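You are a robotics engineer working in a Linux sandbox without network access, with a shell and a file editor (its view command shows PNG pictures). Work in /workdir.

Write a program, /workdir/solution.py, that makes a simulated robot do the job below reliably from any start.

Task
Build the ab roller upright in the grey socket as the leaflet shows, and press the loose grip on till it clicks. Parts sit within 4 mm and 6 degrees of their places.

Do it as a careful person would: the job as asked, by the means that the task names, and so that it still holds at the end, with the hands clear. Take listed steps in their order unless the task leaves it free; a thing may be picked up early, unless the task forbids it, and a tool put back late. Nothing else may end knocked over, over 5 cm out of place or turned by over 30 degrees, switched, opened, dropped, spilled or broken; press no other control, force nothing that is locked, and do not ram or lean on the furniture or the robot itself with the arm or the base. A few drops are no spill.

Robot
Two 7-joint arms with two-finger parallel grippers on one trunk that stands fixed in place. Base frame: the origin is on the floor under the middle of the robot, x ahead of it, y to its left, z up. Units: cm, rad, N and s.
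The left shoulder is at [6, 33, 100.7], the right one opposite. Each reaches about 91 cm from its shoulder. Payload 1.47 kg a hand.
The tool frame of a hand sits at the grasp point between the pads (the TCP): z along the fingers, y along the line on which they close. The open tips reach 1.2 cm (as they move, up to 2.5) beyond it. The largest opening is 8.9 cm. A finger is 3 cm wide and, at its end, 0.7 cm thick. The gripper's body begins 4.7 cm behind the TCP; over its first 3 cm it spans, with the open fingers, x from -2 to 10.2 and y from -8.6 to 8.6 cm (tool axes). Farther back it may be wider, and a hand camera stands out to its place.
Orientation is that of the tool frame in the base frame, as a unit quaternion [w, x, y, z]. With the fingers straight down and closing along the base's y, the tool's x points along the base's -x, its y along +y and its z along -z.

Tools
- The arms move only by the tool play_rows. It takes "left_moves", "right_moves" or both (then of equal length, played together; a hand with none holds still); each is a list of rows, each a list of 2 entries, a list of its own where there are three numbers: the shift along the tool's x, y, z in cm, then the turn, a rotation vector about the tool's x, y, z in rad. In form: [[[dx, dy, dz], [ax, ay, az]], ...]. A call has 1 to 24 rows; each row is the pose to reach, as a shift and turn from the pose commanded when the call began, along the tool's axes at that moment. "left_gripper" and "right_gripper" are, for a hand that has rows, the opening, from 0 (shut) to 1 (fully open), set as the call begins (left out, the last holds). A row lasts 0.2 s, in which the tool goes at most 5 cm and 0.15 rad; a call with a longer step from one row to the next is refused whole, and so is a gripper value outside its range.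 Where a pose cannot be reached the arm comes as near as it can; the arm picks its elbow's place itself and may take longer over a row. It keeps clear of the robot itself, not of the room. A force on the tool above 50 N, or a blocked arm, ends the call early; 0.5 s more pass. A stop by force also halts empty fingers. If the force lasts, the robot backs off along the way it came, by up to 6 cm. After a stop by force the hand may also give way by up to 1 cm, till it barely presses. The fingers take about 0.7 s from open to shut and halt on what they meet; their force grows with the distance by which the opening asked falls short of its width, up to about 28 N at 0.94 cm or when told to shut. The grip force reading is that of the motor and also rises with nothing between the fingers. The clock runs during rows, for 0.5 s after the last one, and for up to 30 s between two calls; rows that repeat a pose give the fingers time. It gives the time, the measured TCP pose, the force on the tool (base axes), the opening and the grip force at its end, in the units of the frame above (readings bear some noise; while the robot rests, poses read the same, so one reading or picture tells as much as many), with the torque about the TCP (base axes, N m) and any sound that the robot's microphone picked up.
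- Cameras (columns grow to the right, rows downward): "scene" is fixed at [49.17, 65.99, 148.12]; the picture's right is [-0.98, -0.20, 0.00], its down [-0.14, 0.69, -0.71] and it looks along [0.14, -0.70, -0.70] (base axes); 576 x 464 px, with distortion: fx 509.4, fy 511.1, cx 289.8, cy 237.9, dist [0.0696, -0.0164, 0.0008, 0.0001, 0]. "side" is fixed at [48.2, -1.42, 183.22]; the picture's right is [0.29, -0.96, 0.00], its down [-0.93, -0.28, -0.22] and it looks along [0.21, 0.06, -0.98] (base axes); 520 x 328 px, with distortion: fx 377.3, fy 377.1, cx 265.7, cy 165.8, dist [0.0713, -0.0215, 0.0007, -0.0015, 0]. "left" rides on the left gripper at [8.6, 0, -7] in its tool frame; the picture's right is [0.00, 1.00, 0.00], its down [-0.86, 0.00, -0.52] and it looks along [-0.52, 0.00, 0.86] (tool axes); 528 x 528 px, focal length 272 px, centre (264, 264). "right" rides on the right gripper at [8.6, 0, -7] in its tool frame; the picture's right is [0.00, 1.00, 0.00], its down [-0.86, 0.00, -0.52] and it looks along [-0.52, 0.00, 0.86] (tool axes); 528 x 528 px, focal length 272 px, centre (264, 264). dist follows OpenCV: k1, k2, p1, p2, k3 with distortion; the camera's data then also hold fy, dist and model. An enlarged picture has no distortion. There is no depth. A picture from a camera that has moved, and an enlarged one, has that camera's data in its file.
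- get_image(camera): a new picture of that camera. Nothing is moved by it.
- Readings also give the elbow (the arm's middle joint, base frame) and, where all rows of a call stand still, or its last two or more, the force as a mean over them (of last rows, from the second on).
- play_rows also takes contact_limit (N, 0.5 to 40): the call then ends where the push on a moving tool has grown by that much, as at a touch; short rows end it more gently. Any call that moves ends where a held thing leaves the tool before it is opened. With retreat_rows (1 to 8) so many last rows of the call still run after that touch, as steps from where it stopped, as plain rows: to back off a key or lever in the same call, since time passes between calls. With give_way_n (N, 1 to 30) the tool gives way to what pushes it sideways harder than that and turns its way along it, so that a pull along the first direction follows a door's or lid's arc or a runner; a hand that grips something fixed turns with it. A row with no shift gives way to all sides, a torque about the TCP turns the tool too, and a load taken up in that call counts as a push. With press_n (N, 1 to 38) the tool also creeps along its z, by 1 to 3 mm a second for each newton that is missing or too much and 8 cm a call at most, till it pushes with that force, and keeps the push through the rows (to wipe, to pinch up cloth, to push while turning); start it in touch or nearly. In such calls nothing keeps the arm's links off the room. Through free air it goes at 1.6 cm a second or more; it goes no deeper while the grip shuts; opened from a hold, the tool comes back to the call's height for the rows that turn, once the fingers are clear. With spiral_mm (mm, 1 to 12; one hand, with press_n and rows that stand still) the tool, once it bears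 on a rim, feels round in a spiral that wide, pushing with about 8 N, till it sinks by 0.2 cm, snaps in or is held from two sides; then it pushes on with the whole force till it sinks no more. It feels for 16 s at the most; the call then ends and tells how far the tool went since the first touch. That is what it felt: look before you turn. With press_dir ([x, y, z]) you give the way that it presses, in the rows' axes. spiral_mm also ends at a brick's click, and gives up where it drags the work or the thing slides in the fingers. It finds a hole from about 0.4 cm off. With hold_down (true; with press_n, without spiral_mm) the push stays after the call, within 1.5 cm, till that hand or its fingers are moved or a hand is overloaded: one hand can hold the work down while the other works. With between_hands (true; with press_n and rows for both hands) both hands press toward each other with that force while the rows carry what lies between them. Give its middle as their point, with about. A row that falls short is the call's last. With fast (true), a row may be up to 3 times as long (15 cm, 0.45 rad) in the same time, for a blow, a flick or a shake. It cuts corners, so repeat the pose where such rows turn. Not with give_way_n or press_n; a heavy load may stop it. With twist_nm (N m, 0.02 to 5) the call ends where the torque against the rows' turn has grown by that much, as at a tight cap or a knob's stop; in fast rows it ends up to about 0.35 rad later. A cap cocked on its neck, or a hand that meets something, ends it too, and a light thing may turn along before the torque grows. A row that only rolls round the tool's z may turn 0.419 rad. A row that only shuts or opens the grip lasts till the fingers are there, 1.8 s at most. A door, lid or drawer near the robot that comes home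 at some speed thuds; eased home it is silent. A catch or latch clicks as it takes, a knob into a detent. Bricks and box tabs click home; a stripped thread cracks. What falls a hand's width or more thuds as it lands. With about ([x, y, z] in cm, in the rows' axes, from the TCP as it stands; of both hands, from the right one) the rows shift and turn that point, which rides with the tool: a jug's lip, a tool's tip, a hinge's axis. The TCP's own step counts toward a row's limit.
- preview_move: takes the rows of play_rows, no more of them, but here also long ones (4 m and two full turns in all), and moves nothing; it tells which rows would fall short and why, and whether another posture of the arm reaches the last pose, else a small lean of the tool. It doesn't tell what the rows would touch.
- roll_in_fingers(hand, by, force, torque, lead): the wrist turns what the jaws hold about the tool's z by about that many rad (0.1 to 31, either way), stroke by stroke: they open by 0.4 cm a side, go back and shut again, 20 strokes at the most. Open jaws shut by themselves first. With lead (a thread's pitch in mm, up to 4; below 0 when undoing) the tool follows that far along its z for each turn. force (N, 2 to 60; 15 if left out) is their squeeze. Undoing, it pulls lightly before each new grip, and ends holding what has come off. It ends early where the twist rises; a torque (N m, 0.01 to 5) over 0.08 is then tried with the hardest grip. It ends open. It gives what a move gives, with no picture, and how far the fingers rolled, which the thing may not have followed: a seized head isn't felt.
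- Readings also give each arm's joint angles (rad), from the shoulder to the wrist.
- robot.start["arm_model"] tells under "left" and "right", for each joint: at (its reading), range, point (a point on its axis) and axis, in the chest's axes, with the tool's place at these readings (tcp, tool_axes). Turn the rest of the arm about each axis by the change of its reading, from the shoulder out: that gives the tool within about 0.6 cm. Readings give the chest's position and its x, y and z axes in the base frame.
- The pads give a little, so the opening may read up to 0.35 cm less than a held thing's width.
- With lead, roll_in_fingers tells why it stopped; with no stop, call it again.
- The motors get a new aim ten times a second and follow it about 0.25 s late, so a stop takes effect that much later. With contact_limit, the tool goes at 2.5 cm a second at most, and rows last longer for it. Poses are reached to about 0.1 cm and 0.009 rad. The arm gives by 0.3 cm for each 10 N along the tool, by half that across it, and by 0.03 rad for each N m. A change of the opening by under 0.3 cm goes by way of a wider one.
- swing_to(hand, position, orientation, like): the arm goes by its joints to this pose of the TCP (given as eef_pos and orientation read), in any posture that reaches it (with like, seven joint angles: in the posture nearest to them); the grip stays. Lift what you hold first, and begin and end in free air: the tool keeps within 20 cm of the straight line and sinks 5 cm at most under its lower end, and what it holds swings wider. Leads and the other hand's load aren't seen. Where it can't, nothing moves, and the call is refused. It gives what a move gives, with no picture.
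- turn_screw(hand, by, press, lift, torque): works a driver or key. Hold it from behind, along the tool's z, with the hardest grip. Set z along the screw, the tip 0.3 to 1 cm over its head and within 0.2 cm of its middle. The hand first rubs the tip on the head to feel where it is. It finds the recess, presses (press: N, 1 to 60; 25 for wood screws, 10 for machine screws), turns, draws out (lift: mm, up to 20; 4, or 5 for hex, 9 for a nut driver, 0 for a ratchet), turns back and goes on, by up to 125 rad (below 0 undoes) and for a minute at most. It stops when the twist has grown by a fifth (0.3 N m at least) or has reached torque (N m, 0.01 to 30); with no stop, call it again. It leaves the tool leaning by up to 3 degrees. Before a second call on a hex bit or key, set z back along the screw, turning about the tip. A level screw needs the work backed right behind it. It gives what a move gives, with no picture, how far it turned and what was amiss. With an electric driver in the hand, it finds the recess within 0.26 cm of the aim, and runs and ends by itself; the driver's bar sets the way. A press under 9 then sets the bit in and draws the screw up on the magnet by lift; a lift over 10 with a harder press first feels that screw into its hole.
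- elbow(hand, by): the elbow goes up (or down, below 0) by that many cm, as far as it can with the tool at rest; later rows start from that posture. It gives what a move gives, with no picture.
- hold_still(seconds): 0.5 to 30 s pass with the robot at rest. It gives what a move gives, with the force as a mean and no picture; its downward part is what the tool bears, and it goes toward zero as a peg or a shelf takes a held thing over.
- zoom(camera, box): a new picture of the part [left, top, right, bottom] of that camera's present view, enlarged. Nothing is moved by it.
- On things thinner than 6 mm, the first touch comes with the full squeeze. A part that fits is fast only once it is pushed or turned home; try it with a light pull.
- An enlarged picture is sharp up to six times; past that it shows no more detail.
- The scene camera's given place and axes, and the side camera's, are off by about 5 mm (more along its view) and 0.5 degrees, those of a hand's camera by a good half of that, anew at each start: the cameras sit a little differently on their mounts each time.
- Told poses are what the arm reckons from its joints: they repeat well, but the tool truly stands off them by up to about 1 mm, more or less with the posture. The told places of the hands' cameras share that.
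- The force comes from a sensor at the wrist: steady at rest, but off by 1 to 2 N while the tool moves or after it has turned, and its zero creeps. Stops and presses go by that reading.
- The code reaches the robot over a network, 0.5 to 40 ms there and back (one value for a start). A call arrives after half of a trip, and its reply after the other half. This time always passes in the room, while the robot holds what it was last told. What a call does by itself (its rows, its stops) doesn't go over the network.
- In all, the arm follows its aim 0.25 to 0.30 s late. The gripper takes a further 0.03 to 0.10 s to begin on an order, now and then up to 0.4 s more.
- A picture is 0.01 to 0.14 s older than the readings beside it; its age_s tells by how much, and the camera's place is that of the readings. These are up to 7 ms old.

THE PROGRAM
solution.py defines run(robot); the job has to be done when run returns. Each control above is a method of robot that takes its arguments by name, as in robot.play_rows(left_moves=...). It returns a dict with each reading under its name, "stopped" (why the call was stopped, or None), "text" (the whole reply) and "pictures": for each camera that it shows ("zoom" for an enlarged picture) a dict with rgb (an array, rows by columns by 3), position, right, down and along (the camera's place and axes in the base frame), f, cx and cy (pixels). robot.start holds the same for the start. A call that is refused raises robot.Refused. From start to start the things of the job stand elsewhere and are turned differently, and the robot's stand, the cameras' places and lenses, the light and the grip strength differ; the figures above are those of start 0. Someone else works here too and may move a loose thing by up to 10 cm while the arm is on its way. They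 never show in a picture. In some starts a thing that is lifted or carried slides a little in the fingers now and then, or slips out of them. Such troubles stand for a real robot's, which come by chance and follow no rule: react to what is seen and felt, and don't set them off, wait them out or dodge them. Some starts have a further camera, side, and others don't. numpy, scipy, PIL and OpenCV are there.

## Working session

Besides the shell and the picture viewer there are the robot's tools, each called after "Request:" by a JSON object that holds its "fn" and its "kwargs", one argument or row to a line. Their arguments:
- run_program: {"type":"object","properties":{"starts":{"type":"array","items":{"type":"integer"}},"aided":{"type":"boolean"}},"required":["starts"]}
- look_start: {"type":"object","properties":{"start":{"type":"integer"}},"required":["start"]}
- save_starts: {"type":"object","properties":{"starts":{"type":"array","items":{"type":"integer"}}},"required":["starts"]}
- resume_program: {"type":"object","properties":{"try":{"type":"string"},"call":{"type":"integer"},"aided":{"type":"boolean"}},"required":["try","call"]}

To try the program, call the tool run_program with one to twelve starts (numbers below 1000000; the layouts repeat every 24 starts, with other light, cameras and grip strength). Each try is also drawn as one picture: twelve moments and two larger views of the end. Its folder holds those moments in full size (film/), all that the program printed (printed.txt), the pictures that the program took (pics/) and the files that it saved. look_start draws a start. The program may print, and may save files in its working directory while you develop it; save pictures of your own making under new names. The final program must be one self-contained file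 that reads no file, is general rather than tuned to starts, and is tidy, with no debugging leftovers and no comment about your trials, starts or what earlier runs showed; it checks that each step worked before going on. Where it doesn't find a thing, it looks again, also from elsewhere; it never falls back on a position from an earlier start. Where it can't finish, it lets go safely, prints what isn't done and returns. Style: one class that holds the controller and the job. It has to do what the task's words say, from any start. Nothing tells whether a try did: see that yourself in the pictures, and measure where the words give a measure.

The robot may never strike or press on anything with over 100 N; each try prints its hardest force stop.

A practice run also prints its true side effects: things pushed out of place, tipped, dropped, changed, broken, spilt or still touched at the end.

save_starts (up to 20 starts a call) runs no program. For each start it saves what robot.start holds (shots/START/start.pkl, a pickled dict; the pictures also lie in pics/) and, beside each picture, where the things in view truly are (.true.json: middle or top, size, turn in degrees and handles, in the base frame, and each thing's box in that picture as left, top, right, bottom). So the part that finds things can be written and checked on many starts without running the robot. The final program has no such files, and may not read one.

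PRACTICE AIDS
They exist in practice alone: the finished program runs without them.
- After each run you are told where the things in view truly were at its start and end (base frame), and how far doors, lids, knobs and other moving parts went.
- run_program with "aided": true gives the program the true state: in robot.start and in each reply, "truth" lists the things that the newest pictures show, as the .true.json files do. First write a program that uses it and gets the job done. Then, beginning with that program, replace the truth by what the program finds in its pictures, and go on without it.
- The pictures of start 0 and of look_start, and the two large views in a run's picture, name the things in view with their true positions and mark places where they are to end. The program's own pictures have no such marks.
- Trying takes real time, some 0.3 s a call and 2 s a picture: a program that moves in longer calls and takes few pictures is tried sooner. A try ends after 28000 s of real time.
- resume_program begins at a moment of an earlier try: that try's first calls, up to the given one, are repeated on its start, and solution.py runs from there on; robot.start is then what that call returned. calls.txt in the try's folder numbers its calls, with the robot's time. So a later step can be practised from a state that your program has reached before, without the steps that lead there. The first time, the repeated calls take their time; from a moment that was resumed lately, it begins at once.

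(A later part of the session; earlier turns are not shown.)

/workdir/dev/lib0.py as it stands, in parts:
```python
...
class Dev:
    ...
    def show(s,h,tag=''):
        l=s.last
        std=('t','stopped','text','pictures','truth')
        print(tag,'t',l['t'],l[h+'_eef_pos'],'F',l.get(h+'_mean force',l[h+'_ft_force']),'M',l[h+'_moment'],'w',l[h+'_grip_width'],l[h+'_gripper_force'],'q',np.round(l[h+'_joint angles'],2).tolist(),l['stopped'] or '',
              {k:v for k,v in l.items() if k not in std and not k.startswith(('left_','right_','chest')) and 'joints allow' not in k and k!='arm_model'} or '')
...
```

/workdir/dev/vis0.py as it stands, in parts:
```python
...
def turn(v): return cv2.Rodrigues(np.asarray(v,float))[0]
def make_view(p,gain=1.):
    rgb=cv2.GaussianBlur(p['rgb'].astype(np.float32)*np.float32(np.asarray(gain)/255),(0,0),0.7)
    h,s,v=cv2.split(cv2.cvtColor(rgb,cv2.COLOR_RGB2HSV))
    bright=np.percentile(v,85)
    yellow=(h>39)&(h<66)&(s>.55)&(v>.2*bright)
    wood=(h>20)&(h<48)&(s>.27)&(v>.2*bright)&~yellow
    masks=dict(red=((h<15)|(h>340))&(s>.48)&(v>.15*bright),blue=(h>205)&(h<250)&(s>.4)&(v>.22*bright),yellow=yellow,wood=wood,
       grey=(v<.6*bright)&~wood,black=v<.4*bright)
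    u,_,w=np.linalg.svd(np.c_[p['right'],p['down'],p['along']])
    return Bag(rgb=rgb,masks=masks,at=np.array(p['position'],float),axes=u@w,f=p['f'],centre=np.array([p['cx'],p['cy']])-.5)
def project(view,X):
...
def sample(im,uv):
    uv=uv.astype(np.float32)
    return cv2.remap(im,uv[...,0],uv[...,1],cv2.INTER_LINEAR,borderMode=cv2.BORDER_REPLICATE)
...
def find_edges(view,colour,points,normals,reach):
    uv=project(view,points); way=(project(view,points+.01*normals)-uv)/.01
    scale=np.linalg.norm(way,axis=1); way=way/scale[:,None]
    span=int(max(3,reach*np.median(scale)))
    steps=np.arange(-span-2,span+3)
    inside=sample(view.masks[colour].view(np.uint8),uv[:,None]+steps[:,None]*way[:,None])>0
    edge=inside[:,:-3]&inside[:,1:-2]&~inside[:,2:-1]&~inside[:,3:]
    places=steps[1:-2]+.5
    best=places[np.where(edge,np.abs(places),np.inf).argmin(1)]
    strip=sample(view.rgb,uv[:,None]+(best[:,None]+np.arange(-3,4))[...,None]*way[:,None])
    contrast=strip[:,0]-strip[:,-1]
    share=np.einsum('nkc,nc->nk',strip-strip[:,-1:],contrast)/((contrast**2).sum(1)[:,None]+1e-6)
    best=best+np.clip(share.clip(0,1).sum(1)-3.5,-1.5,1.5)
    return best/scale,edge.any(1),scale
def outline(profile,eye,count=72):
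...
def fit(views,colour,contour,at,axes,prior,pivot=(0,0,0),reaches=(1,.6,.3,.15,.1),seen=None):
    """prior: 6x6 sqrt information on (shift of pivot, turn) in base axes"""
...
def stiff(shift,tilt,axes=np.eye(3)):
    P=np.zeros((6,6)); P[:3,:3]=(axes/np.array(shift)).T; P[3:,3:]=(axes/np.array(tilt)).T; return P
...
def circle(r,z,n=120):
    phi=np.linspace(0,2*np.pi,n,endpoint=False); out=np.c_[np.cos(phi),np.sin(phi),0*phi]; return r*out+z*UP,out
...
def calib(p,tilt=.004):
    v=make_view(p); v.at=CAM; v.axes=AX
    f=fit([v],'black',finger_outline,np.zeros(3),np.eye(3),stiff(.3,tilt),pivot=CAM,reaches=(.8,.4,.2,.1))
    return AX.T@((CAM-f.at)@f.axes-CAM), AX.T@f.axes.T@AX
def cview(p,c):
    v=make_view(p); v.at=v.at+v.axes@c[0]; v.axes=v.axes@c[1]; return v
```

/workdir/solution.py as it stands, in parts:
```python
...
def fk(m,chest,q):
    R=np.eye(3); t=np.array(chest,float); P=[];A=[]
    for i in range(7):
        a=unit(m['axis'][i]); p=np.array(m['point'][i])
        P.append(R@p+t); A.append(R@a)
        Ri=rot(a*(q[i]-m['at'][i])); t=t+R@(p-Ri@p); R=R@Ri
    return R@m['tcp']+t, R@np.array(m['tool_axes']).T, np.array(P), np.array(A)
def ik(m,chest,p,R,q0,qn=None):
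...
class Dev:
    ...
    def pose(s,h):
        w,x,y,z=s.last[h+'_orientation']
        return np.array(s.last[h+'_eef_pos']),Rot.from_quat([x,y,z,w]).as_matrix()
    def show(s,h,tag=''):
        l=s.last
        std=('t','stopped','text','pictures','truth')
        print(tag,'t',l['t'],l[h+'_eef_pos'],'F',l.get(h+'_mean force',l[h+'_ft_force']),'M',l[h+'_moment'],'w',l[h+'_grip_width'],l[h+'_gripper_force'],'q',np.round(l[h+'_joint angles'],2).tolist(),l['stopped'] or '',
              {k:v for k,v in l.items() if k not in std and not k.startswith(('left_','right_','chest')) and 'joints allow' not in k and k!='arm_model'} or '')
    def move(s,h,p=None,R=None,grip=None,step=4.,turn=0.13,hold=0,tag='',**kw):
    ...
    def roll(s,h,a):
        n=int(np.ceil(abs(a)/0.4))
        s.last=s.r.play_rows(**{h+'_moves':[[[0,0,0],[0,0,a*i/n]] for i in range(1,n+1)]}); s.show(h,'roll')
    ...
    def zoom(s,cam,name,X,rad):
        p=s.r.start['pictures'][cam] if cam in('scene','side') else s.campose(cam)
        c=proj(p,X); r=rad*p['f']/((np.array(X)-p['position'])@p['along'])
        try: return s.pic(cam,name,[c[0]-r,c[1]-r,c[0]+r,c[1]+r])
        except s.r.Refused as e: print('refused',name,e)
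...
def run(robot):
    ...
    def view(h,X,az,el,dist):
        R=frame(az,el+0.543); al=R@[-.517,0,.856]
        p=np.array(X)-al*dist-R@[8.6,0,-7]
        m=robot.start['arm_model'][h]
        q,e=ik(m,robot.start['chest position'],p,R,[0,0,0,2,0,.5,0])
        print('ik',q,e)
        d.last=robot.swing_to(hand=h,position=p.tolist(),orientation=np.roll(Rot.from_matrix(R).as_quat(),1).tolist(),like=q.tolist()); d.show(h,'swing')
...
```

View /tmp/a.png

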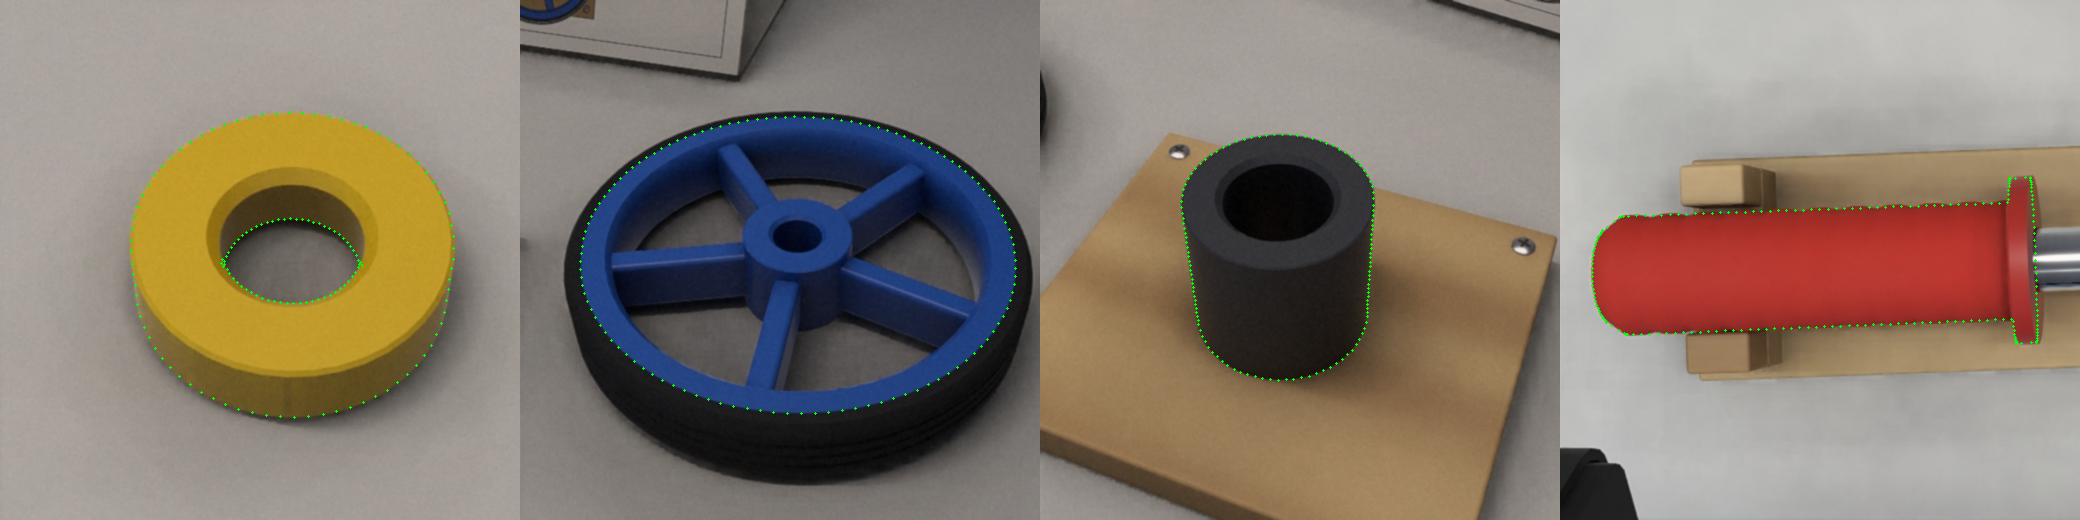

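```bash
cd /workdir/dev; cat > /tmp/t.py <<'E'
import sys,pickle,json; sys.path.insert(0,'/workdir/dev')
from vis0 import *
np.set_printoptions(precision=2,suppress=True,linewidth=200)
ims=[]
for s in (0,1,6,15,20,22):
    d=pickle.load(open(f'/workdir/shots/{s}/start.pkl','rb')); p=d['pictures']['side']
    print(s,d['left_joint angles'],d['right_joint angles'])
    k=4; y,x=np.meshgrid(np.arange(70*k,-85*k,-1)/k,np.arange(125*k,35*k,-1)/k)
    X=np.stack([x,y,0*x+74],-1); A=np.c_[p['right'],p['down'],p['along']]
    uv=cv2.projectPoints(((X-p['position'])@A).reshape(-1,3),np.zeros(3),np.zeros(3),np.array([[p['f'],0,p['cx']],[0,p['fy'],p['cy']],[0,0,1]]),p['dist'])[0].reshape(x.shape+(2,))
    im=sample(p['rgb'],uv)
    for a in range(40,125,10):
        cv2.putText(im,str(a),(0,(125-a)*k),0,.4,(255,255,0))
        for b in range(-80,70,10): cv2.circle(im,((70-b)*k,(125-a)*k),1,(255,0,0),-1); cv2.putText(im,str(b),((70-b)*k,10),0,.35,(255,255,0))
    ims.append(im)
cv2.imwrite('/tmp/a.png',np.vstack([np.hstack(ims[:3]),np.hstack(ims[3:])])[...,::-1])
R='/workdir/runs/005_start0/'
ld=lambda n:pickle.load(open(R+n+'.pkl','rb'))
v=cview(ld('axle1'),calib(ld('axle0')))
GRIP=[(0,0),(2.1,0),(2.1,.5),(1.48,.5),(1.48,10.1),(1.2,10.5),(0,10.5)]
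con=lambda e:outline(GRIP,e,36)
f=fit([v],'red',con,[55.3,22.15,77.5],turn([-np.pi/2,0,0]),stiff([3,3,.0001],[.00001,.1,.1]))
p,n=con((v.at-f.at)@f.axes); e,ok,sc=find_edges(v,'red',f.at+p@f.axes.T,n@f.axes.T,.3)
r=np.hypot(p[:,0],p[:,1]).round(2); z=p[:,2].round(2)
print(f.at,[(float(a),float(b),round(float(e[(r==b)&(z==a)].mean()),2)) for a,b in sorted(set(zip(z,r)))])
E
python /tmp/t.py
```

```text
0 [0.653, -0.368, -0.26, 2.068, -0.094, 1.431, -2.719] [0.939, -0.168, -0.431, 2.068, -0.073, 1.227, -2.602]
1 [0.899, -0.56, -0.3, 2.11, -0.157, 1.574, -2.501] [0.81, -0.283, -0.152, 1.941, -0.042, 1.48, -2.473]
6 [-0.925, -0.265, 0.143, 1.967, 0.035, 1.438, 2.349] [-0.614, -0.264, -0.113, 2.15, -0.031, 1.253, 2.428]
15 [0.661, -0.382, -0.284, 2.206, -0.108, 1.307, -2.716] [1.086, -0.393, -0.407, 2.101, -0.154, 1.405, -2.409]
20 [0.698, -0.204, -0.23, 2.077, -0.049, 1.264, -2.653] [1.382, -0.578, -0.787, 2.072, -0.398, 1.503, -2.431]
22 [1.93, -0.766, -1.41, 1.766, -0.756, 1.539, -2.531] [1.456, -0.319, -0.901, 2.124, -0.264, 1.23, -2.471]
[55.29 22.18 77.5 ] [(0.0, 2.1, -0.18), (0.12, 2.1, -0.04), (0.38, 2.1, -0.04), (0.5, 2.1, -0.09), (0.81, 1.48, 0.02), (1.01, 1.48, -0.03), (1.21, 1.48, -0.01), (1.42, 1.48, 0.02), (1.62, 1.48, 0.03), (1.83, 1.48, 0.0), (2.03, 1.48, -0.04), (2.24, 1.48, 0.01), (2.44, 1.48, 0.02), (2.64, 1.48, 0.02), (2.85, 1.48, -0.02), (3.05, 1.48, -0.02), (3.26, 1.48, 0.02), (3.46, 1.48, 0.02), (3.67, 1.48, 0.01), (3.87, 1.48, -0.04), (4.07, 1.48, 0.0), (4.28, 1.48, 0.03), (4.48, 1.48, 0.02), (4.69, 1.48, -0.01), (4.89, 1.48, -0.02), (5.1, 1.48, 0.02), (5.3, 1.48, 0.02), (5.5, 1.48, 0.01), (5.71, 1.48, -0.04), (5.91, 1.48, -0.0), (6.12, 1.48, 0.02), (6.32, 1.48, 0.02), (6.53, 1.48, -0.0), (6.73, 1.48, -0.03), (6.93, 1.48, 0.03), (7.14, 1.48, 0.03), (7.34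, 1.48, 0.07), (7.55, 1.48, 0.03), (7.75, 1.48, 0.02), (7.96, 1.48, 0.07), (8.16, 1.48, 0.06), (8.36, 1.48, 0.02), (8.57, 1.48, -0.05), (8.77, 1.48, 0.01), (8.98, 1.48, 0.02), (9.18, 1.48, 0.02), (9.39, 1.48, -0.02), (9.59, 1.48, -0.02), (9.79, 1.48, 0.02), (10.0, 1.48, 0.02), (10.1, 1.48, 0.01), (10.2, 1.41, 0.01), (10.4, 1.27, 0.01), (10.5, 1.2, -0.0)]
```

View /tmp/a.png

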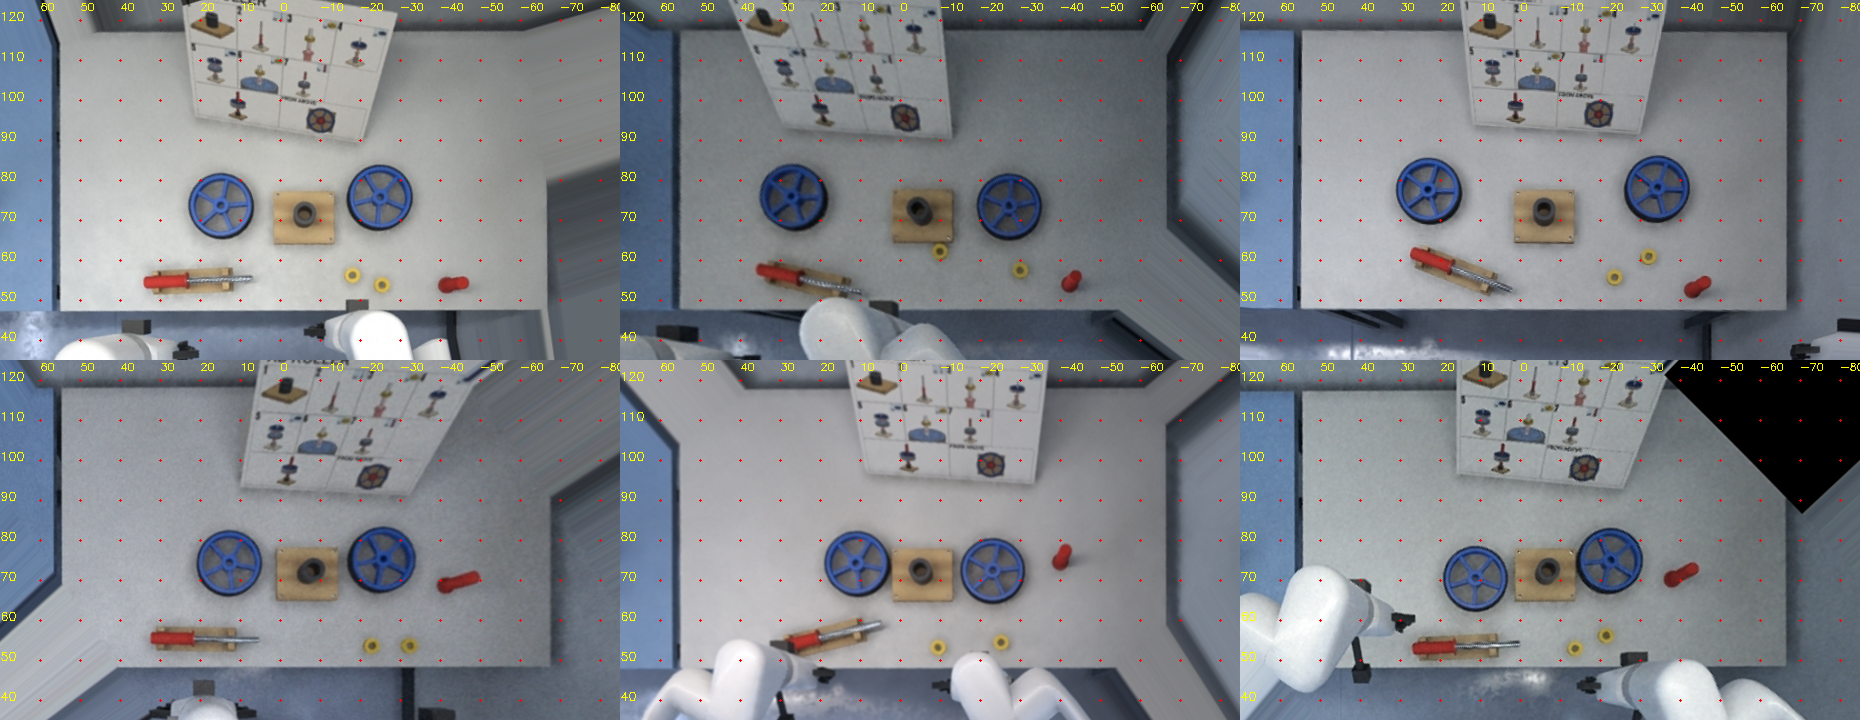

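```bash
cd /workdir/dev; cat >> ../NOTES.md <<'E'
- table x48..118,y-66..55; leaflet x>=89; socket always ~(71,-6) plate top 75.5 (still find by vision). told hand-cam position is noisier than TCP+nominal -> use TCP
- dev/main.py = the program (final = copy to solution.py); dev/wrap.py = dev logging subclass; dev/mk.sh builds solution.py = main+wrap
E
cat > main.py <<'E'
"""Builds the ab roller in its socket: axle, ring, two wheels, ring, and the loose grip.

Lengths are in cm and angles in rad. A pose is a 4 x 4 matrix. A part's frame has its origin in
the middle of the face that is lowest in the finished roller, its z along the axle and, for a
wheel, its x along a spoke. The hands work leaning forward with the camera on top, so that the
axle passes in front of the gripper and the camera looks down on what the fingers hold.
"""
from itertools import product
from types import SimpleNamespace as Bag

import cv2
import numpy as np
from numpy.linalg import inv, norm
from scipy.spatial import cKDTree
from scipy.spatial.transform import Rotation

UP = np.array([0.0, 0.0, 1.0])
SIDE = {"left": 1, "right": -1}
OTHER = {"left": "right", "right": "left"}
TABLE = Bag(z=74.0, front=48.0, back=89.0, right=-66.0, left=55.0)   # up to the leaflet
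WIDEST = 8.9

# The parts. A profile is the (radius, height) polygon of what shows the part's colour.
GRIP_PROFILE = [(0, 0), (2.08, 0), (2.08, 0.4), (1.49, 0.4), (1.49, 10.1), (1.2, 10.5), (0, 10.5)]
KINDS = {
    "socket": Bag(colour="grey", height=5.0, size=4.0, profile=[(0, 0), (2.7, 0), (2.7, 5), (0, 5)]),
    "axle": Bag(colour="red", height=10.5, size=6.0, width=1.6, opening=5.0,
                profile=[(r, 10.5 - z) for r, z in reversed(GRIP_PROFILE)]),
    "ring": Bag(colour="yellow", height=1.0, size=2.0, width=3.8, opening=5.2,
                profile=[(1.0, 0), (1.85, 0), (1.9, 0.05), (1.9, 0.95), (1.85, 1), (1.0, 1),
                         (0.85, 0.85), (0.85, 0.15)]),
    "wheel": Bag(colour="blue", height=3.0, size=8.0, width=1.7, opening=3.6,
                 profile=[(1.0, 0), (1.9, 0), (1.9, 2.95), (1.85, 3), (1.0, 3), (0.85, 2.85),
                          (0.85, 0.15)]),
    "grip": Bag(colour="red", height=10.5, size=6.0, width=3.0, opening=6.0, profile=GRIP_PROFILE),
}
STEPS = ("axle", "ring", "wheel", "wheel", "ring", "grip")
AXLE_LENGTH = 26.1
PLATE_HEIGHT = 1.5
SPOKE_PITCH = 2 * np.pi / 5

# The hand camera as drawn (columns: right, down, along, place), and the edges of one wide open
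# finger that it sees in outline (start, end, outward), in the tool frame.
MOUNT = np.array([[0, -0.8561, -0.5168, 8.6], [1, 0, 0, 0], [0, -0.5168, 0.8561, -7.0], [0, 0, 0, 1]])
CAMERA_LEAN = 0.543
FINGER_EDGES = np.array([[(1.61, 5.12, -0.1), (1.61, 5.12, 0.6), (0, 1, 0)],
                         [(-0.95, 4.435, 1.025), (1.05, 4.435, 1.025), (0, -1, 1)],
                         [(-1.41, 4.436, -2.2), (-1.41, 4.436, 0.5), (-1, -1, 0)],
                         [(1.44, 4.7, 1.115), (1.44, 5.0, 1.115), (0, 0, 1)],
                         [(0.84, 5.796, -2.2), (0.84, 5.796, -0.8), (0, 1, 0)]])


# ---------------------------------------------------------------- poses

def unit(v):
    v = np.asarray(v, float)
    return v / np.maximum(norm(v, axis=-1, keepdims=True), 1e-9)


def rotation(vector):
    return cv2.Rodrigues(np.asarray(vector, float))[0]


def rotation_vector(matrix):
    return Rotation.from_matrix(matrix[:3, :3]).as_rotvec()


def wrap(angle, period=2 * np.pi):
    return (angle + period / 2) % period - period / 2


def heading(angle):
    angle = np.asarray(angle, float)
    return np.stack([np.cos(angle), np.sin(angle), 0 * angle], -1)


def azimuth(v):
    return np.arctan2(v[1], v[0])


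def make_pose(at, axes=np.eye(3)):
    pose = np.eye(4)
    pose[:3, :3], pose[:3, 3] = axes, at
    return pose


def carry(pose, points):
    return np.asarray(points, float) @ pose[:3, :3].T + pose[:3, 3]


def shifted(pose, by):
    return make_pose(pose[:3, 3] + by, pose[:3, :3])


def turned(pose, vector, about):
    spin = rotation(vector)
    return make_pose(about + spin @ (pose[:3, 3] - about), spin @ pose[:3, :3])


def slant(pose):
    """The angle between a pose's z and straight up."""
    return np.arccos(np.clip(pose[2, 2], -1, 1))


def leaning(toward, lean):
    """Tool axes, camera on top, with the fingers leaning from straight down toward an azimuth."""
    z = heading(toward) * np.sin(lean) - UP * np.cos(lean)
    x = heading(toward) * np.cos(lean) + UP * np.sin(lean)
    return np.c_[x, np.cross(z, x), z]


def between(poses, step, turn=0.11):
    """Poses along straight legs through the given ones, without the first."""
    out = []
    for a, b in zip(poses, poses[1:]):
        shift, spin = b[:3, 3] - a[:3, 3], rotation_vector(inv(a) @ b)
        count = int(np.ceil(max(norm(shift) / step, norm(spin) / turn, 1)))
        out += [make_pose(a[:3, 3] + shift * s, a[:3, :3] @ rotation(spin * s))
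                for s in np.arange(1, count + 1) / count]
    return out


# ---------------------------------------------------------------- arm and shapes

def forward(arm, joints):
    """The tool's pose, and a point and the axis of each joint."""
    chain, points, axes = make_pose(arm.base), [], []
    for point, axis, angle in zip(arm.point, arm.axis, joints - arm.at):
        points.append(carry(chain, point))
        axes.append(chain[:3, :3] @ axis)
        spin = rotation(axis * angle)
        chain = chain @ make_pose(point - spin @ point, spin)
    return chain @ arm.tool, np.array(points), np.array(axes)


def inverse(arm, pose, joints=None):
    """Joint angles for a pose, near the given ones or else with the elbow up; None if out of reach."""
    tidy_rounds = 25 if joints is None else 0
    joints = np.array([0, 0.2, 0, 2.0, 0, 0.3, 0] if joints is None else joints, float)
    for i in range(tidy_rounds + 20):
        tool, points, axes = forward(arm, joints)
        error = np.r_[(pose - tool)[:3, 3] / 30, rotation_vector(pose[:3, :3] @ tool[:3, :3].T)]
        if i >= tidy_rounds and norm(error) < 2e-3:
            return joints
        jacobian = np.r_[np.cross(axes, tool[:3, 3] - points).T / 30, axes.T]
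        solve = jacobian.T @ inv(jacobian @ jacobian.T + 1e-3 * np.eye(6))
        change = solve @ error
        if i < tidy_rounds:
            change -= (np.eye(7) - solve @ jacobian) @ (joints * [0, 0, 0.4, 0, 0.1, 0, 0])
        change *= min(1, 0.4 / (np.abs(change).max() + 1e-9))
        joints = np.clip(joints + change, arm.range[:, 0] + 0.06, arm.range[:, 1] - 0.06)
    return None


def fingertip(opening):
    """How far the fingertips reach beyond the grasp point."""
    return np.sqrt(5.5 ** 2 - (opening / 2 - 0.9) ** 2) - 3.05


def hand_boxes(opening):
    """The hand as boxes (low corner, high corner) in the tool frame; the first two are the pads."""
    finger = np.array([[(-1.5, 0, -4.1), (1.5, 0.7, 0)], [(-0.8, 0.2, -5.2), (0.8, 1.4, -0.9)],
                       [(-1.3, 0.2, -7.5), (1.3, 3.0, -4.4)], [(-0.7, 3.0, -10), (0.7, 5.1, -5.9)]])
    finger += (0, opening / 2, fingertip(opening))
    both = np.stack([finger, np.sort(finger * (1, -1, 1), axis=1)], 1).reshape(-1, 2, 3)
    body = [[(-2.5, -5.1, -8.4), (2.5, 5.1, -4.8)], [(-3.8, -5.3, -19), (3.8, 5.3, -8.4)],
            [(-5.6, -2.2, -12.1), (-3.2, 2.2, -8.4)], [(7.5, -1.4, -10), (9.8, 1.4, -6.8)],
            [(3.0, -1.4, -13), (10.9, 1.4, -8.4)]]
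    return np.concatenate([both, body])


def box_corners(boxes):
    return np.concatenate([boxes[:, pick, (0, 1, 2)] for pick in product((0, 1), repeat=3)])


def box_distance(boxes, points):
    """The least distance from any of the points to any of the boxes, below 0 inside."""
    if len(points) == 0:
        return np.inf
    out = np.maximum(boxes[:, None, 0] - points, points - boxes[:, None, 1])
    return (norm(out.clip(0), axis=-1) + out.max(-1).clip(None, 0)).min()


def behind_boxes(boxes, eye, points):
    """Which points the boxes hide from the eye."""
    way = points - eye
    way[np.abs(way) < 1e-9] = 1e-9
    ends = (boxes[:, :, None] + np.array([-0.12, 0.12])[:, None, None] - eye) / way
    enter, leave = ends.min(1).max(-1), ends.max(1).min(-1)
    return ((enter < leave) & (enter < 1) & (enter > 0)).any(0)


def segment_distance(a, b, points):
    along = ((points - a) @ (b - a) / ((b - a) @ (b - a))).clip(0, 1)
    return norm(points - a - along[:, None] * (b - a), axis=1)


def block(low, high):
    """Points that fill a box."""
    return np.array(list(product(*(np.linspace(a, b, int((b - a) / 0.8) + 2) for a, b in zip(low, high)))))


def tube(radius, low, high):
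    """Points on an upright cylinder."""
    rim = radius * heading(np.linspace(0, 2 * np.pi, int(radius * 10) + 4, endpoint=False))
    return np.concatenate([rim + z * UP for z in np.linspace(low, high, int((high - low) / 0.8) + 2)])


SURFACES = {
    "socket": np.r_[tube(2.7, 0, 5), tube(1.6, 4.9, 5), block((-7, -6, -PLATE_HEIGHT), (7, 6, 0))],
    "rest": np.r_[block((-10, -3, 0.5), (10, 3, 0.6)), block((-9.6, -2.5, 1), (-8.2, 2.5, 3.5)),
                  block((8.2, -2.5, 1), (9.6, 2.5, 3.5))],
    "axle": np.r_[tube(1.5, 0, 10), tube(2.1, 10.1, 10.5), tube(0.8, 10.5, AXLE_LENGTH)],
    "ring": np.r_[tube(1.9, 0, 1), tube(0.9, 0, 1)],
    "wheel": np.concatenate([tube(8, 0, 3), tube(6.5, 0, 3), tube(1.9, 0, 3)] + [
        block((1.9, -0.45, 0.4), (6.5, 0.45, 2.6)) @ rotation(UP * SPOKE_PITCH * i).T for i in range(5)]),
    "grip": np.r_[tube(2.1, 0, 0.4), tube(1.5, 0.4, 10.5), tube(0.6, 10.4, 10.5)],
}


def surface(part):
    return carry(part.pose, SURFACES[part.kind])


def middle(part):
    """The middle of what shows the part's colour."""
    return carry(part.pose, UP * KINDS[part.kind].height / 2)


# ---------------------------------------------------------------- pictures

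def make_view(picture, pose, gain):
    """A picture with its camera's pose and a mask for each colour of the job."""
    rgb = cv2.GaussianBlur(picture["rgb"] * np.float32(gain / 255), (0, 0), 0.7)
    hue, saturation, value = cv2.split(cv2.cvtColor(rgb, cv2.COLOR_RGB2HSV))
    value = value / np.percentile(value, 85)
    yellow = (hue > 39) & (hue < 66) & (saturation > 0.52) & (value > 0.2)
    wood = (hue > 20) & (hue < 48) & (saturation > 0.27) & (value > 0.2) & ~yellow
    masks = {"red": ((hue < 15) | (hue > 340)) & (saturation > 0.42) & (value > 0.18),
             "blue": (hue > 205) & (hue < 250) & (saturation > 0.4) & (value > 0.22),
             "yellow": yellow, "wood": wood, "grey": (value < 0.6) & ~wood, "black": value < 0.4}
    return Bag(rgb=rgb, masks=masks, pose=pose, eye=pose[:3, 3], f=picture["f"],
               centre=np.array([picture["cx"], picture["cy"]]) - 0.5, hands=[])


def project(view, points):
    local = (points - view.pose[:3, 3]) @ view.pose[:3, :3]
    return view.centre + view.f * local[..., :2] / np.maximum(local[..., 2:], 0.1)


def on_level(view, pixels, z):
    """Where the rays of the pixels meet the height z."""
    flat = (np.asarray(pixels, float) - view.centre) / view.f
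    rays = np.concatenate([flat, np.ones_like(flat[..., :1])], -1) @ view.pose[:3, :3].T
    return view.eye + rays * (z - view.eye[2]) / np.minimum(rays[..., 2:], -1e-3)


def sample(image, pixels):
    pixels = pixels.astype(np.float32)
    return cv2.remap(image, pixels[..., 0], pixels[..., 1], cv2.INTER_LINEAR, borderMode=cv2.BORDER_REPLICATE)


def shows(view, colour, pixels):
    return sample(view.masks[colour].view(np.uint8), pixels) > 0


def visible(view, points):
    """Which points lie in the picture and behind neither hand."""
    pixels = project(view, points)
    seen = ((pixels > 4) & (pixels < np.array(view.rgb.shape[1::-1]) - 5)).all(-1)
    for to_tool, boxes in view.hands:
        seen &= ~behind_boxes(boxes, carry(to_tool, view.eye), carry(to_tool, points))
    return seen


def patches(view, mask, z, least):
    """The patches of a mask, laid on the height z, that cover at least so many cm2 of the table."""
    mask = cv2.morphologyEx(mask.view(np.uint8), cv2.MORPH_OPEN, np.ones((3, 3), np.uint8))
    count, labels, stats, _ = cv2.connectedComponentsWithStats(mask)
    for i in range(1, count):
        if stats[i, cv2.CC_STAT_AREA] > 25:
            points = on_level(view, np.argwhere(labels == i)[:, ::-1], z)
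            depth = (points - view.eye) @ view.pose[:3, 2]
            area = (depth ** 3).sum() / (view.eye[2] - z) / view.f ** 2
            x, y, _ = points.mean(0)
            if area > least and TABLE.front - 3 < x < TABLE.back + 2 and TABLE.right < y < TABLE.left:
                yield points


def edge_normals(points, tangents, outward, eye):
    normals = unit(np.cross(tangents, eye - points))
    return normals * np.sign((normals * outward).sum(-1, keepdims=True))


def revolved_outline(profile, eye):
    """Points and outward normals on the outline of a profile turned about z, as the eye sees it."""
    profile = np.array(profile, float)
    sides = np.roll(profile, -1, 0) - profile
    faces = unit(np.c_[sides[:, 1], -sides[:, 0]])
    around = heading(np.linspace(0, 2 * np.pi, 60, endpoint=False))
    points, normals = [], []
    for i, (radius, z) in enumerate(profile):
        if radius > 0:
            rim = radius * around + z * UP
            a, b = (face[0] * around + face[1] * UP for face in (faces[i - 1], faces[i]))
            facing_a, facing_b = (((eye - rim) * face).sum(1, keepdims=True) for face in (a, b))
            edge = (facing_a * facing_b < 0)[:, 0]
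            points.append(rim[edge])
            normals.append(unit(a * np.abs(facing_b) + b * np.abs(facing_a))[edge])
        count = int(abs(sides[i, 1]) / 0.2)
        if count:
            cosine = (radius - faces[i, 1] * (eye[2] - z) / faces[i, 0]) / max(norm(eye[:2]), 1e-6)
            if abs(cosine) < 1:
                line = profile[i] + sides[i] * ((np.arange(count) + 0.5) / count)[:, None]
                for out in heading(azimuth(eye) + np.arccos(cosine) * np.array([-1, 1])):
                    points.append(line[:, :1] * out + line[:, 1:] * UP)
                    normals.append(np.tile(faces[i, 0] * out + faces[i, 1] * UP, (count, 1)))
    points, normals = np.concatenate(points), np.concatenate(normals)
    size = profile.max(0) + 0.2
    solid = np.zeros((size[::-1] * 100).astype(int), np.uint8)
    cv2.fillPoly(solid, [np.round((profile + (0, 0.1)) * 100).astype(np.int32)], 1)
    steps = np.linspace(-1, 1, 121)[:, None] * np.hypot(2 * size[0], size[1])
    rays = (points + 0.04 * normals)[:, None] + steps * unit(eye - points)[:, None]
    free = ~sample(solid, np.stack([norm(rays[..., :2], axis=-1), rays[..., 2] + 0.1], -1) * 100).any(1)
    return points[free], normals[free]


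def outline(kind, eye):
    """The outline of a part's colour, or of the open fingers, in its own frame."""
    if kind == "fingers":
        edges = np.repeat(np.r_[FINGER_EDGES, FINGER_EDGES * (1, -1, 1)], 12, axis=0)
        along = edges[:, 1] - edges[:, 0]
        points = edges[:, 0] + along * np.tile(np.linspace(0, 1, 12), 10)[:, None]
        return points, edge_normals(points, along, edges[:, 2], eye)
    points, normals = revolved_outline(KINDS[kind].profile, eye)
    if kind == "axle":
        rod = np.array([[(-0.75, -0.75, 10.7), (0.75, 0.75, AXLE_LENGTH)]])
        free = ~behind_boxes(rod, eye, points)
        return points[free], normals[free]
    if kind == "wheel":
        out = heading(np.linspace(0, 2 * np.pi, 150, endpoint=False))
        rim = 7.35 * out + 3 * UP
        off_spoke = np.abs(wrap(np.arctan2(points[:, 1], points[:, 0]), SPOKE_PITCH)) > 0.35
        return (np.r_[points[off_spoke], rim],
                np.r_[normals[off_spoke], edge_normals(rim, np.cross(UP, out), out, eye)])
    return points, normals


def find_edges(view, colour, points, normals, reach):
    """How far along each normal the colour ends, whether it does, and the pixels in a cm there."""
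    pixels = project(view, points)
    way = (project(view, points + 0.01 * normals) - pixels) / 0.01
    scale = np.maximum(norm(way, axis=1), 1e-3)
    way /= scale[:, None]
    span = int(np.clip(reach * np.median(scale), 3, 200)) + 2
    steps = np.arange(-span, span + 1)
    inside = shows(view, colour, pixels[:, None] + steps[:, None] * way[:, None])
    ends = inside[:, :-3] & inside[:, 1:-2] & ~inside[:, 2:-1] & ~inside[:, 3:]
    places = steps[1:-2] + 0.5
    best = places[np.where(ends, np.abs(places), np.inf).argmin(1)]
    strip = sample(view.rgb, pixels[:, None] + (best[:, None] + np.arange(-3, 4))[..., None] * way[:, None])
    if colour not in ("black", "grey"):
        strip -= strip.mean(-1, keepdims=True)
    contrast = strip[:, 0] - strip[:, -1]
    share = np.einsum("nkc,nc->nk", strip - strip[:, -1:], contrast) / ((contrast ** 2).sum(1)[:, None] + 1e-6)
    best = best + np.clip(share.clip(0, 1).sum(1) - 3.5, -2, 2)
    return best / scale, ends.any(1), scale


def fit(views, kind, pose, shift=3.0, turn=0.5, frame=None, reach=1.0):
    """Fits an outline to the pictures, beginning at a pose.

    shift and turn tell how far off that pose may be, along and about the axes of frame (if left
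    out: the base's axes, at the part's middle). The result's support is the share of the outline
    that was found, in the picture that agrees least.
    """
    colour = "black" if kind == "fingers" else KINDS[kind].colour
    if frame is None:
        frame = make_pose(middle(Bag(kind=kind, pose=pose)))
    prior = np.zeros((6, 6))
    prior[:3, :3], prior[3:, 3:] = (frame[:3, :3] / np.square(s) @ frame[:3, :3].T for s in (shift, turn))
    pivot, total = frame[:3, 3], np.zeros(6)
    for search in np.geomspace(reach, 0.12, 10):
        rows, tried = [], []
        for i, view in enumerate(views):
            points, normals = outline(kind, carry(inv(pose), view.eye))
            points, normals = carry(pose, points), normals @ pose[:3, :3].T
            seen = visible(view, points)
            points, normals = points[seen], normals[seen]
            tried.append(len(points))
            if len(points):
                offset, found, scale = find_edges(view, colour, points, normals, search)
                rows += list(np.c_[normals, np.cross(points - pivot, normals), offset,
                                   np.hypot(0.5 / scale, 0.015), np.full(len(points), i)][found])
        if len(rows) < 12:
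            return Bag(kind=kind, pose=pose, support=0.0)
        rows = np.array(rows)
        jacobian, (offset, noise, source) = rows[:, :6], rows[:, 6:].T
        width, change = np.maximum(2 * noise, search / 3), np.zeros(6)
        for _ in range(5):
            weight = 0.25 / (width ** 2 + (offset - jacobian @ change) ** 2)
            change = np.linalg.solve(jacobian.T @ (jacobian * weight[:, None]) + prior,
                                     jacobian.T @ (weight * offset) - prior @ total)
        total += change
        pose, pivot = shifted(turned(pose, change[3:], pivot), change[:3]), pivot + change[:3]
    agrees = np.abs(offset - jacobian @ change) < np.maximum(3 * noise, 0.1)
    support = min((agrees[source == i].sum() / n for i, n in enumerate(tried) if n >= 20), default=0.0)
    return Bag(kind=kind, pose=pose, support=support)


def with_spokes(view, wheel):
    """The wheel, turned the least way about its axis that lays its x along a spoke."""
    angles = np.radians(np.arange(360))
    points = carry(wheel.pose, np.linspace(3, 5.6, 6)[:, None, None] * heading(angles) + 1.5 * UP)
    blue = shows(view, "blue", project(view, points))
    spin = np.angle((blue * np.exp(5j * angles)).sum()) / 5
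    return Bag(kind="wheel", pose=wheel.pose @ make_pose((0, 0, 0), rotation(UP * spin)), support=wheel.support)


def lying_pose(at, direction):
    """The pose of a red grip that lies level with its middle at a place."""
    return make_pose(at - 5.25 * direction, np.c_[-UP, np.cross(UP, direction), direction])


def rod_contrast(view, axle):
    """How much the picture differs along the axle's steel rod from what lies beside it."""
    line = carry(axle.pose, np.linspace(12, AXLE_LENGTH - 1, 24)[:, None] * UP)
    across = unit(np.cross(axle.pose[:3, 2], view.eye - line))
    offsets = np.array([-1.5, 1.5, -0.5, -0.25, 0, 0.25, 0.5])[:, None, None]
    strip = sample(view.rgb, project(view, line + offsets * across))
    difference = np.minimum(norm(strip[2:] - strip[0], axis=-1), norm(strip[2:] - strip[1], axis=-1))
    return np.median(difference.max(0) / (norm(strip[:2], axis=-1).mean(0) + 0.01))


def find_parts(view, covered, with_axle):
    """All loose parts in a picture, leaving out the covered pixels."""
    parts = []
    for kind, least in (("ring", 2.5), ("wheel", 25)):
        height = KINDS[kind].height
        for points in patches(view, view.masks[KINDS[kind].colour] & ~covered, TABLE.z + 0.8 * height, least):
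            centre, radius = cv2.minEnclosingCircle(points[:, :2].astype(np.float32))
            if radius < 1.8 * KINDS[kind].size:
                part = fit([view], kind, make_pose((*centre, TABLE.z)), turn=0.15, reach=KINDS[kind].size / 4)
                parts.append(with_spokes(view, part) if kind == "wheel" else part)
    for points in patches(view, view.masks["red"] & ~covered, TABLE.z + 2.5, 7):
        centre = points.mean(0)
        length = unit(np.r_[np.linalg.eigh(np.cov(points[:, :2].T))[1][:, 1], 0])
        away = unit((centre - view.eye) * (1, 1, 0))
        foot = on_level(view, project(view, centre + away * ((points - centre) @ away).min()), TABLE.z) + 2.1 * away
        guesses = [fit([view], "grip", make_pose(foot), (2, 2, 0.2), 0.02)]
        guesses += [fit([view], "grip", lying_pose(centre, way), (2, 2, 1), (0.05, 0.05, 0.3))
                    for way in (length, -length)]
        part = max(guesses, key=lambda guess: guess.support)
        axle = Bag(kind="axle", pose=part.pose @ make_pose(10.5 * UP, np.diag([1, -1, -1])), support=part.support)
        parts.append(axle if with_axle and slant(part.pose) > 0.7 and rod_contrast(view, axle) > 0.2 else part)
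    return parts


# ---------------------------------------------------------------- the job

class RollerBuilder:
    """Drives the robot through the leaflet's steps. A step that goes wrong raises RuntimeError."""

    def __init__(self, robot):
        self.robot = robot
        self.readings = robot.start
        self.arms, self.cameras = {}, {}
        for hand in SIDE:
            model, picture = robot.start["arm_model"][hand], robot.start["pictures"][hand]
            self.arms[hand] = Bag(base=robot.start["chest position"], at=np.array(model["at"]),
                                  point=np.array(model["point"]), axis=unit(model["axis"]),
                                  range=np.array(model["range"]),
                                  tool=make_pose(model["tcp"], np.array(model["tool_axes"]).T))
            self.cameras[hand] = Bag(mount=MOUNT, gain=np.ones(3), f=picture["f"], width=picture["rgb"].shape[1],
                                     centre=np.array([picture["cx"], picture["cy"]]))
        self.sockets = {}                  # the socket's pose as each hand has measured it
        self.fixtures = []                 # the socket on its plate, and the axle's rest
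        self.stack = []                    # the parts that are built in
        self.loose = []                    # the parts last seen on the table
        self.held = None                   # the part in a hand, with its pose in the tool frame
        self.clicked = False

    # ------------------------------------------------------------ readings and plain moves

    def tool(self, hand):
        w, x, y, z = self.readings[hand + "_orientation"]
        return make_pose(self.readings[hand + "_eef_pos"], Rotation.from_quat([x, y, z, w]).as_matrix())

    def opening(self, hand):
        return float(np.clip(self.readings[hand + "_grip_width"], 0, WIDEST))

    def joints(self, hand):
        return np.array(self.readings[hand + "_joint angles"])

    def bearing(self, hand, point):
        """The azimuth from the hand's shoulder to a point."""
        return azimuth(np.asarray(point) - self.arms[hand].base - self.arms[hand].point[0])

    def move(self, hand, *poses, step=2.5, opening=None, settle=1, **options):
        """Takes the tool along straight legs, a step a row. Returns why it was stopped, or None."""
        path = between([self.tool(hand), *poses], step)
        path += path[-1:] * settle
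        if opening is not None:
            options[hand + "_gripper"] = opening / WIDEST
        for chunk in np.array_split(np.array(path), -(-len(path) // 24)):
            to_tool = inv(self.tool(hand))
            rows = [[(to_tool @ pose)[:3, 3].tolist(), rotation_vector(to_tool @ pose).tolist()] for pose in chunk]
            self.readings = self.robot.play_rows(**{hand + "_moves": rows}, **options)
            if self.readings["stopped"]:
                return self.readings["stopped"]
        return None

    def set_fingers(self, hand, opening):
        rows = [[[0, 0, 0], [0, 0, 0]]] * 4
        self.readings = self.robot.play_rows(**{hand + "_moves": rows, hand + "_gripper": opening / WIDEST})

    # ------------------------------------------------------------ keeping clear

    def obstacles(self, without=None):
        parts = [part for part in self.fixtures + self.stack + self.loose if part is not without]
        return np.concatenate([surface(part) for part in parts] + [[(TABLE.back, 0, TABLE.z)]])

    def hand_clearance(self, pose, opening, points):
        """The room between the hand and the points or, for all but the pads, the table."""
        boxes = hand_boxes(opening)
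        local = carry(inv(pose), points)
        near = local[(np.abs(local - (2.5, 0, -8)) < (11.5, 12, 14)).all(1)]
        return min(3.0, box_distance(boxes, near), carry(pose, box_corners(boxes[4:]))[:, 2].min() - TABLE.z)

    def arm_clearance(self, hand, joints, points):
        """The room between the wrist and forearm and the points or the table."""
        tool, at, _ = forward(self.arms[hand], joints)
        wrist = carry(tool, (0, 0, -24.7))
        room = np.inf
        for a, b, radius in ((carry(tool, (0, 0, -20)), wrist, 4.5), (wrist, at[5], 5.0), (at[5], at[3], 5.0)):
            line = np.linspace(a, b, 8)
            over_table = np.hypot((TABLE.front - line[:, 0]).clip(0), (line[:, 2] - TABLE.z).clip(0))
            room = min(room, over_table.min() - radius, segment_distance(a, b, points).min() - radius)
        return room

    def reaches(self, hand, pose, opening, points, room):
        """Whether the arm can hold the tool at a pose with so much room."""
        if self.hand_clearance(pose, opening, points) < room:
            return False
        joints = inverse(self.arms[hand], pose)
        return joints is not None and joints[3] > 0.6 and self.arm_clearance(hand, joints, points) > room

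    def travel(self, hand, goal, opening=None):
        """Takes the hand, with what it holds, to a pose by the first way that is clear."""
        start, points = self.tool(hand), self.obstacles()
        tree = cKDTree(points)
        held = self.held if self.held and self.held.hand == hand else None
        width = self.opening(hand) if opening is None else opening

        def room(pose):
            least = self.hand_clearance(pose, width, points)
            if held:
                load = carry(pose, surface(held))
                least = min(least, tree.query(load, distance_upper_bound=4)[0].min(), load[:, 2].min() - TABLE.z)
            return least

        def passable(way):
            joints = self.joints(hand)
            for pose in between([start, *way], 2.0):
                if room(pose) < needed:
                    return False
                joints = inverse(self.arms[hand], pose, joints)
                if joints is None or self.arm_clearance(hand, joints, points) < 0:
                    return False
            return True

        needed = min(2.0, room(start) - 0.2, room(goal) - 0.2)
        top = max(start[2, 3], goal[2, 3])
        ways = [[goal]]
        for z in top + np.array([0, 4, 8, 14, 22]):
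            over_start, over_goal = (shifted(pose, UP * (z - pose[2, 3])) for pose in (start, goal))
            ways += [[over_start, goal], [over_goal, goal], [over_start, over_goal, goal]]
        ways += [[shifted(start, UP * a), self.home(hand), shifted(goal, UP * b), goal]
                 for a, b in product((0, 8, 16), repeat=2)]
        way = next(filter(passable, ways), None)
        if way is None:
            raise RuntimeError(f"the {hand} hand has no clear way")
        stopped = self.move(hand, *way, opening=opening, step=2.0 if held else 3.0)
        if stopped or norm((self.tool(hand) - goal)[:3, 3]) > 1.5:
            raise RuntimeError(f"the {hand} hand did not arrive ({stopped or 'it fell short'})")

    def home(self, hand):
        """Where the hand waits, with a view of its half of the table."""
        return make_pose((44, 29 * SIDE[hand], TABLE.z + 33), leaning(-0.1 * SIDE[hand], 0.66))

    def go_home(self, hand):
        """Takes the hand home and brings the elbow up again."""
        home = self.home(hand)
        if self.fixtures and norm((self.tool(hand) - home)[:3]) > 1:
            self.travel(hand, home)
        joints = inverse(self.arms[hand], home)
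        if np.abs(joints - self.joints(hand)).max() > 0.35 or norm((self.tool(hand) - home)[:3]) > 1:
            x, y, z, w = Rotation.from_matrix(home[:3, :3]).as_quat().tolist()
            self.readings = self.robot.swing_to(hand=hand, position=home[:3, 3].tolist(),
                                                orientation=[w, x, y, z], like=joints.tolist())
            self.set_fingers(hand, WIDEST)
        elif self.opening(hand) < WIDEST - 0.2:
            self.set_fingers(hand, WIDEST)

    # ------------------------------------------------------------ looking

    def look(self, hand, at=None, radius=None):
        """A picture from the hand's camera; enlarged to a ball, if one is given."""
        camera = self.cameras[hand]
        pose = self.tool(hand) @ camera.mount
        box = None
        if at is not None:
            ball = at + radius * unit(list(product((-1, 0, 1), repeat=3)))
            pixels = project(Bag(pose=pose, f=camera.f, centre=camera.centre), ball).clip(0, camera.width)
            side = max(np.ptp(pixels, axis=0).max(), camera.width / 5)
            corner = ((pixels.min(0) + pixels.max(0) - side) / 2).clip(0, camera.width - side).astype(int)
            if side < 0.85 * camera.width:
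                box = np.r_[corner, corner + int(side)].tolist()
        if box:
            picture = self.robot.zoom(camera=hand, box=box)["pictures"]["zoom"]
        else:
            picture = self.robot.get_image(camera=hand)["pictures"][hand]
        view = make_view(picture, pose, camera.gain)
        view.hands = [(inv(self.tool(h)), hand_boxes(self.opening(h))[:-2]) for h in SIDE]
        return view

    def aim_camera(self, hand, at, distance, slope, toward=None):
        """Brings the camera to look at a point, along an azimuth and sloping from straight down."""
        points = self.obstacles()
        toward = self.bearing(hand, at) if toward is None else toward
        for farther, flatter in ((0, 0), (4, 0), (0, 0.25), (4, -0.2), (9, 0), (4, 0.5), (14, 0.2)):
            sight = leaning(toward, slope + flatter)[:, 2]
            eye = at - (distance + farther) * sight
            facing = self.bearing(hand, eye)
            facing += np.clip(wrap(toward - facing) * np.sin(slope + flatter) / 2, -0.45, 0.45)
            lean = np.arctan2(sight @ heading(facing), -sight[2]) + CAMERA_LEAN - 0.2
            axes = leaning(facing, lean)
            pose = make_pose(eye - axes @ MOUNT[:3, 3], axes)
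            if self.reaches(hand, pose, WIDEST, points, 2.0):
                return self.travel(hand, pose, WIDEST)
        raise RuntimeError(f"the {hand} camera finds no place to look from")

    def calibrate(self, hand):
        """Finds the camera's colour cast on the table, and its true seat from the open fingers."""
        camera = self.cameras[hand]
        for ahead, aside in ((16, 4), (10, 12), (20, -6), (24, 14)):
            self.move(hand, shifted(self.home(hand), (ahead, aside * SIDE[hand], -4)), opening=WIDEST)
            picture = self.robot.get_image(camera=hand)["pictures"][hand]
            pixels = picture["rgb"][100:300:4, ::4].reshape(-1, 3).astype(float)
            light = pixels.min(1)
            table = np.median(pixels[(light >= np.percentile(light, 45)) & (light <= np.percentile(light, 85))], 0)
            camera.gain = table.mean() / table
            fingers = fit([make_view(picture, MOUNT, camera.gain)], "fingers", np.eye(4), 0.3, 0.003, MOUNT, 0.9)
            if fingers.support > 0.8:
                camera.mount = inv(fingers.pose) @ MOUNT
                return
        raise RuntimeError(f"the {hand} camera does not show the fingers")

    def loose_parts(self, view):
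        """The parts in a picture that are not yet built in."""
        covered = np.zeros(view.rgb.shape[:2], np.uint8)
        for part in self.stack:
            pixels = project(view, surface(part)).clip(-5000, 5000).astype(np.int32)
            cv2.fillConvexPoly(covered, cv2.convexHull(pixels), 1)
        return find_parts(view, cv2.dilate(covered, np.ones((15, 15), np.uint8)) > 0, not self.stack)

    def note(self, parts):
        """Adds parts to the known ones; of two sightings of one part the better one stays."""
        kept = []
        for part in sorted(self.loose + parts, key=lambda p: -p.support):
            if not any(KINDS[other.kind].colour == KINDS[part.kind].colour
                       and norm((middle(other) - middle(part))[:2]) < 1.4 * KINDS[part.kind].size for other in kept):
                kept.append(part)
        self.loose = kept

    def survey(self):
        """Looks over the table with both hands at home. Returns the pictures."""
        for hand in SIDE:
            self.go_home(hand)
        views = [self.look(hand) for hand in SIDE]
        self.loose = []
        self.note([part for view in views for part in self.loose_parts(view)])
        return views

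    def search(self):
        """Pictures of the table from one more place after another."""
        for (x, y), hand in product(((62, 12), (76, 16), (60, 42), (76, 40)), ("right", "left")):
            self.go_home(OTHER[hand])
            try:
                self.aim_camera(hand, np.array([x, y * SIDE[hand] - 5, TABLE.z]), 38, 0.15)
            except RuntimeError:
                continue
            yield self.look(hand)

    def find_socket(self, views):
        """Finds the socket on its plate, and lets each hand measure it from close above."""
        top = TABLE.z + PLATE_HEIGHT

        def plates(view):
            for points in patches(view, view.masks["wood"], top, 70):
                centre, sides, angle = cv2.minAreaRect(points[:, :2].astype(np.float32))
                if 10 < min(sides) and max(sides) < 17.5:
                    length = np.radians(angle) + (np.pi / 2 if sides[0] < sides[1] else 0)
                    yield make_pose((*centre, top), rotation(UP * (wrap(length + np.pi / 2, np.pi) - np.pi / 2)))

        plate = next((plate for source in (views, self.search()) for view in source for plate in plates(view)), None)
        if plate is None:
            raise RuntimeError("the socket is nowhere to be seen")
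        self.fixtures.append(Bag(kind="socket", pose=plate))
        for hand in SIDE:
            self.go_home(OTHER[hand])
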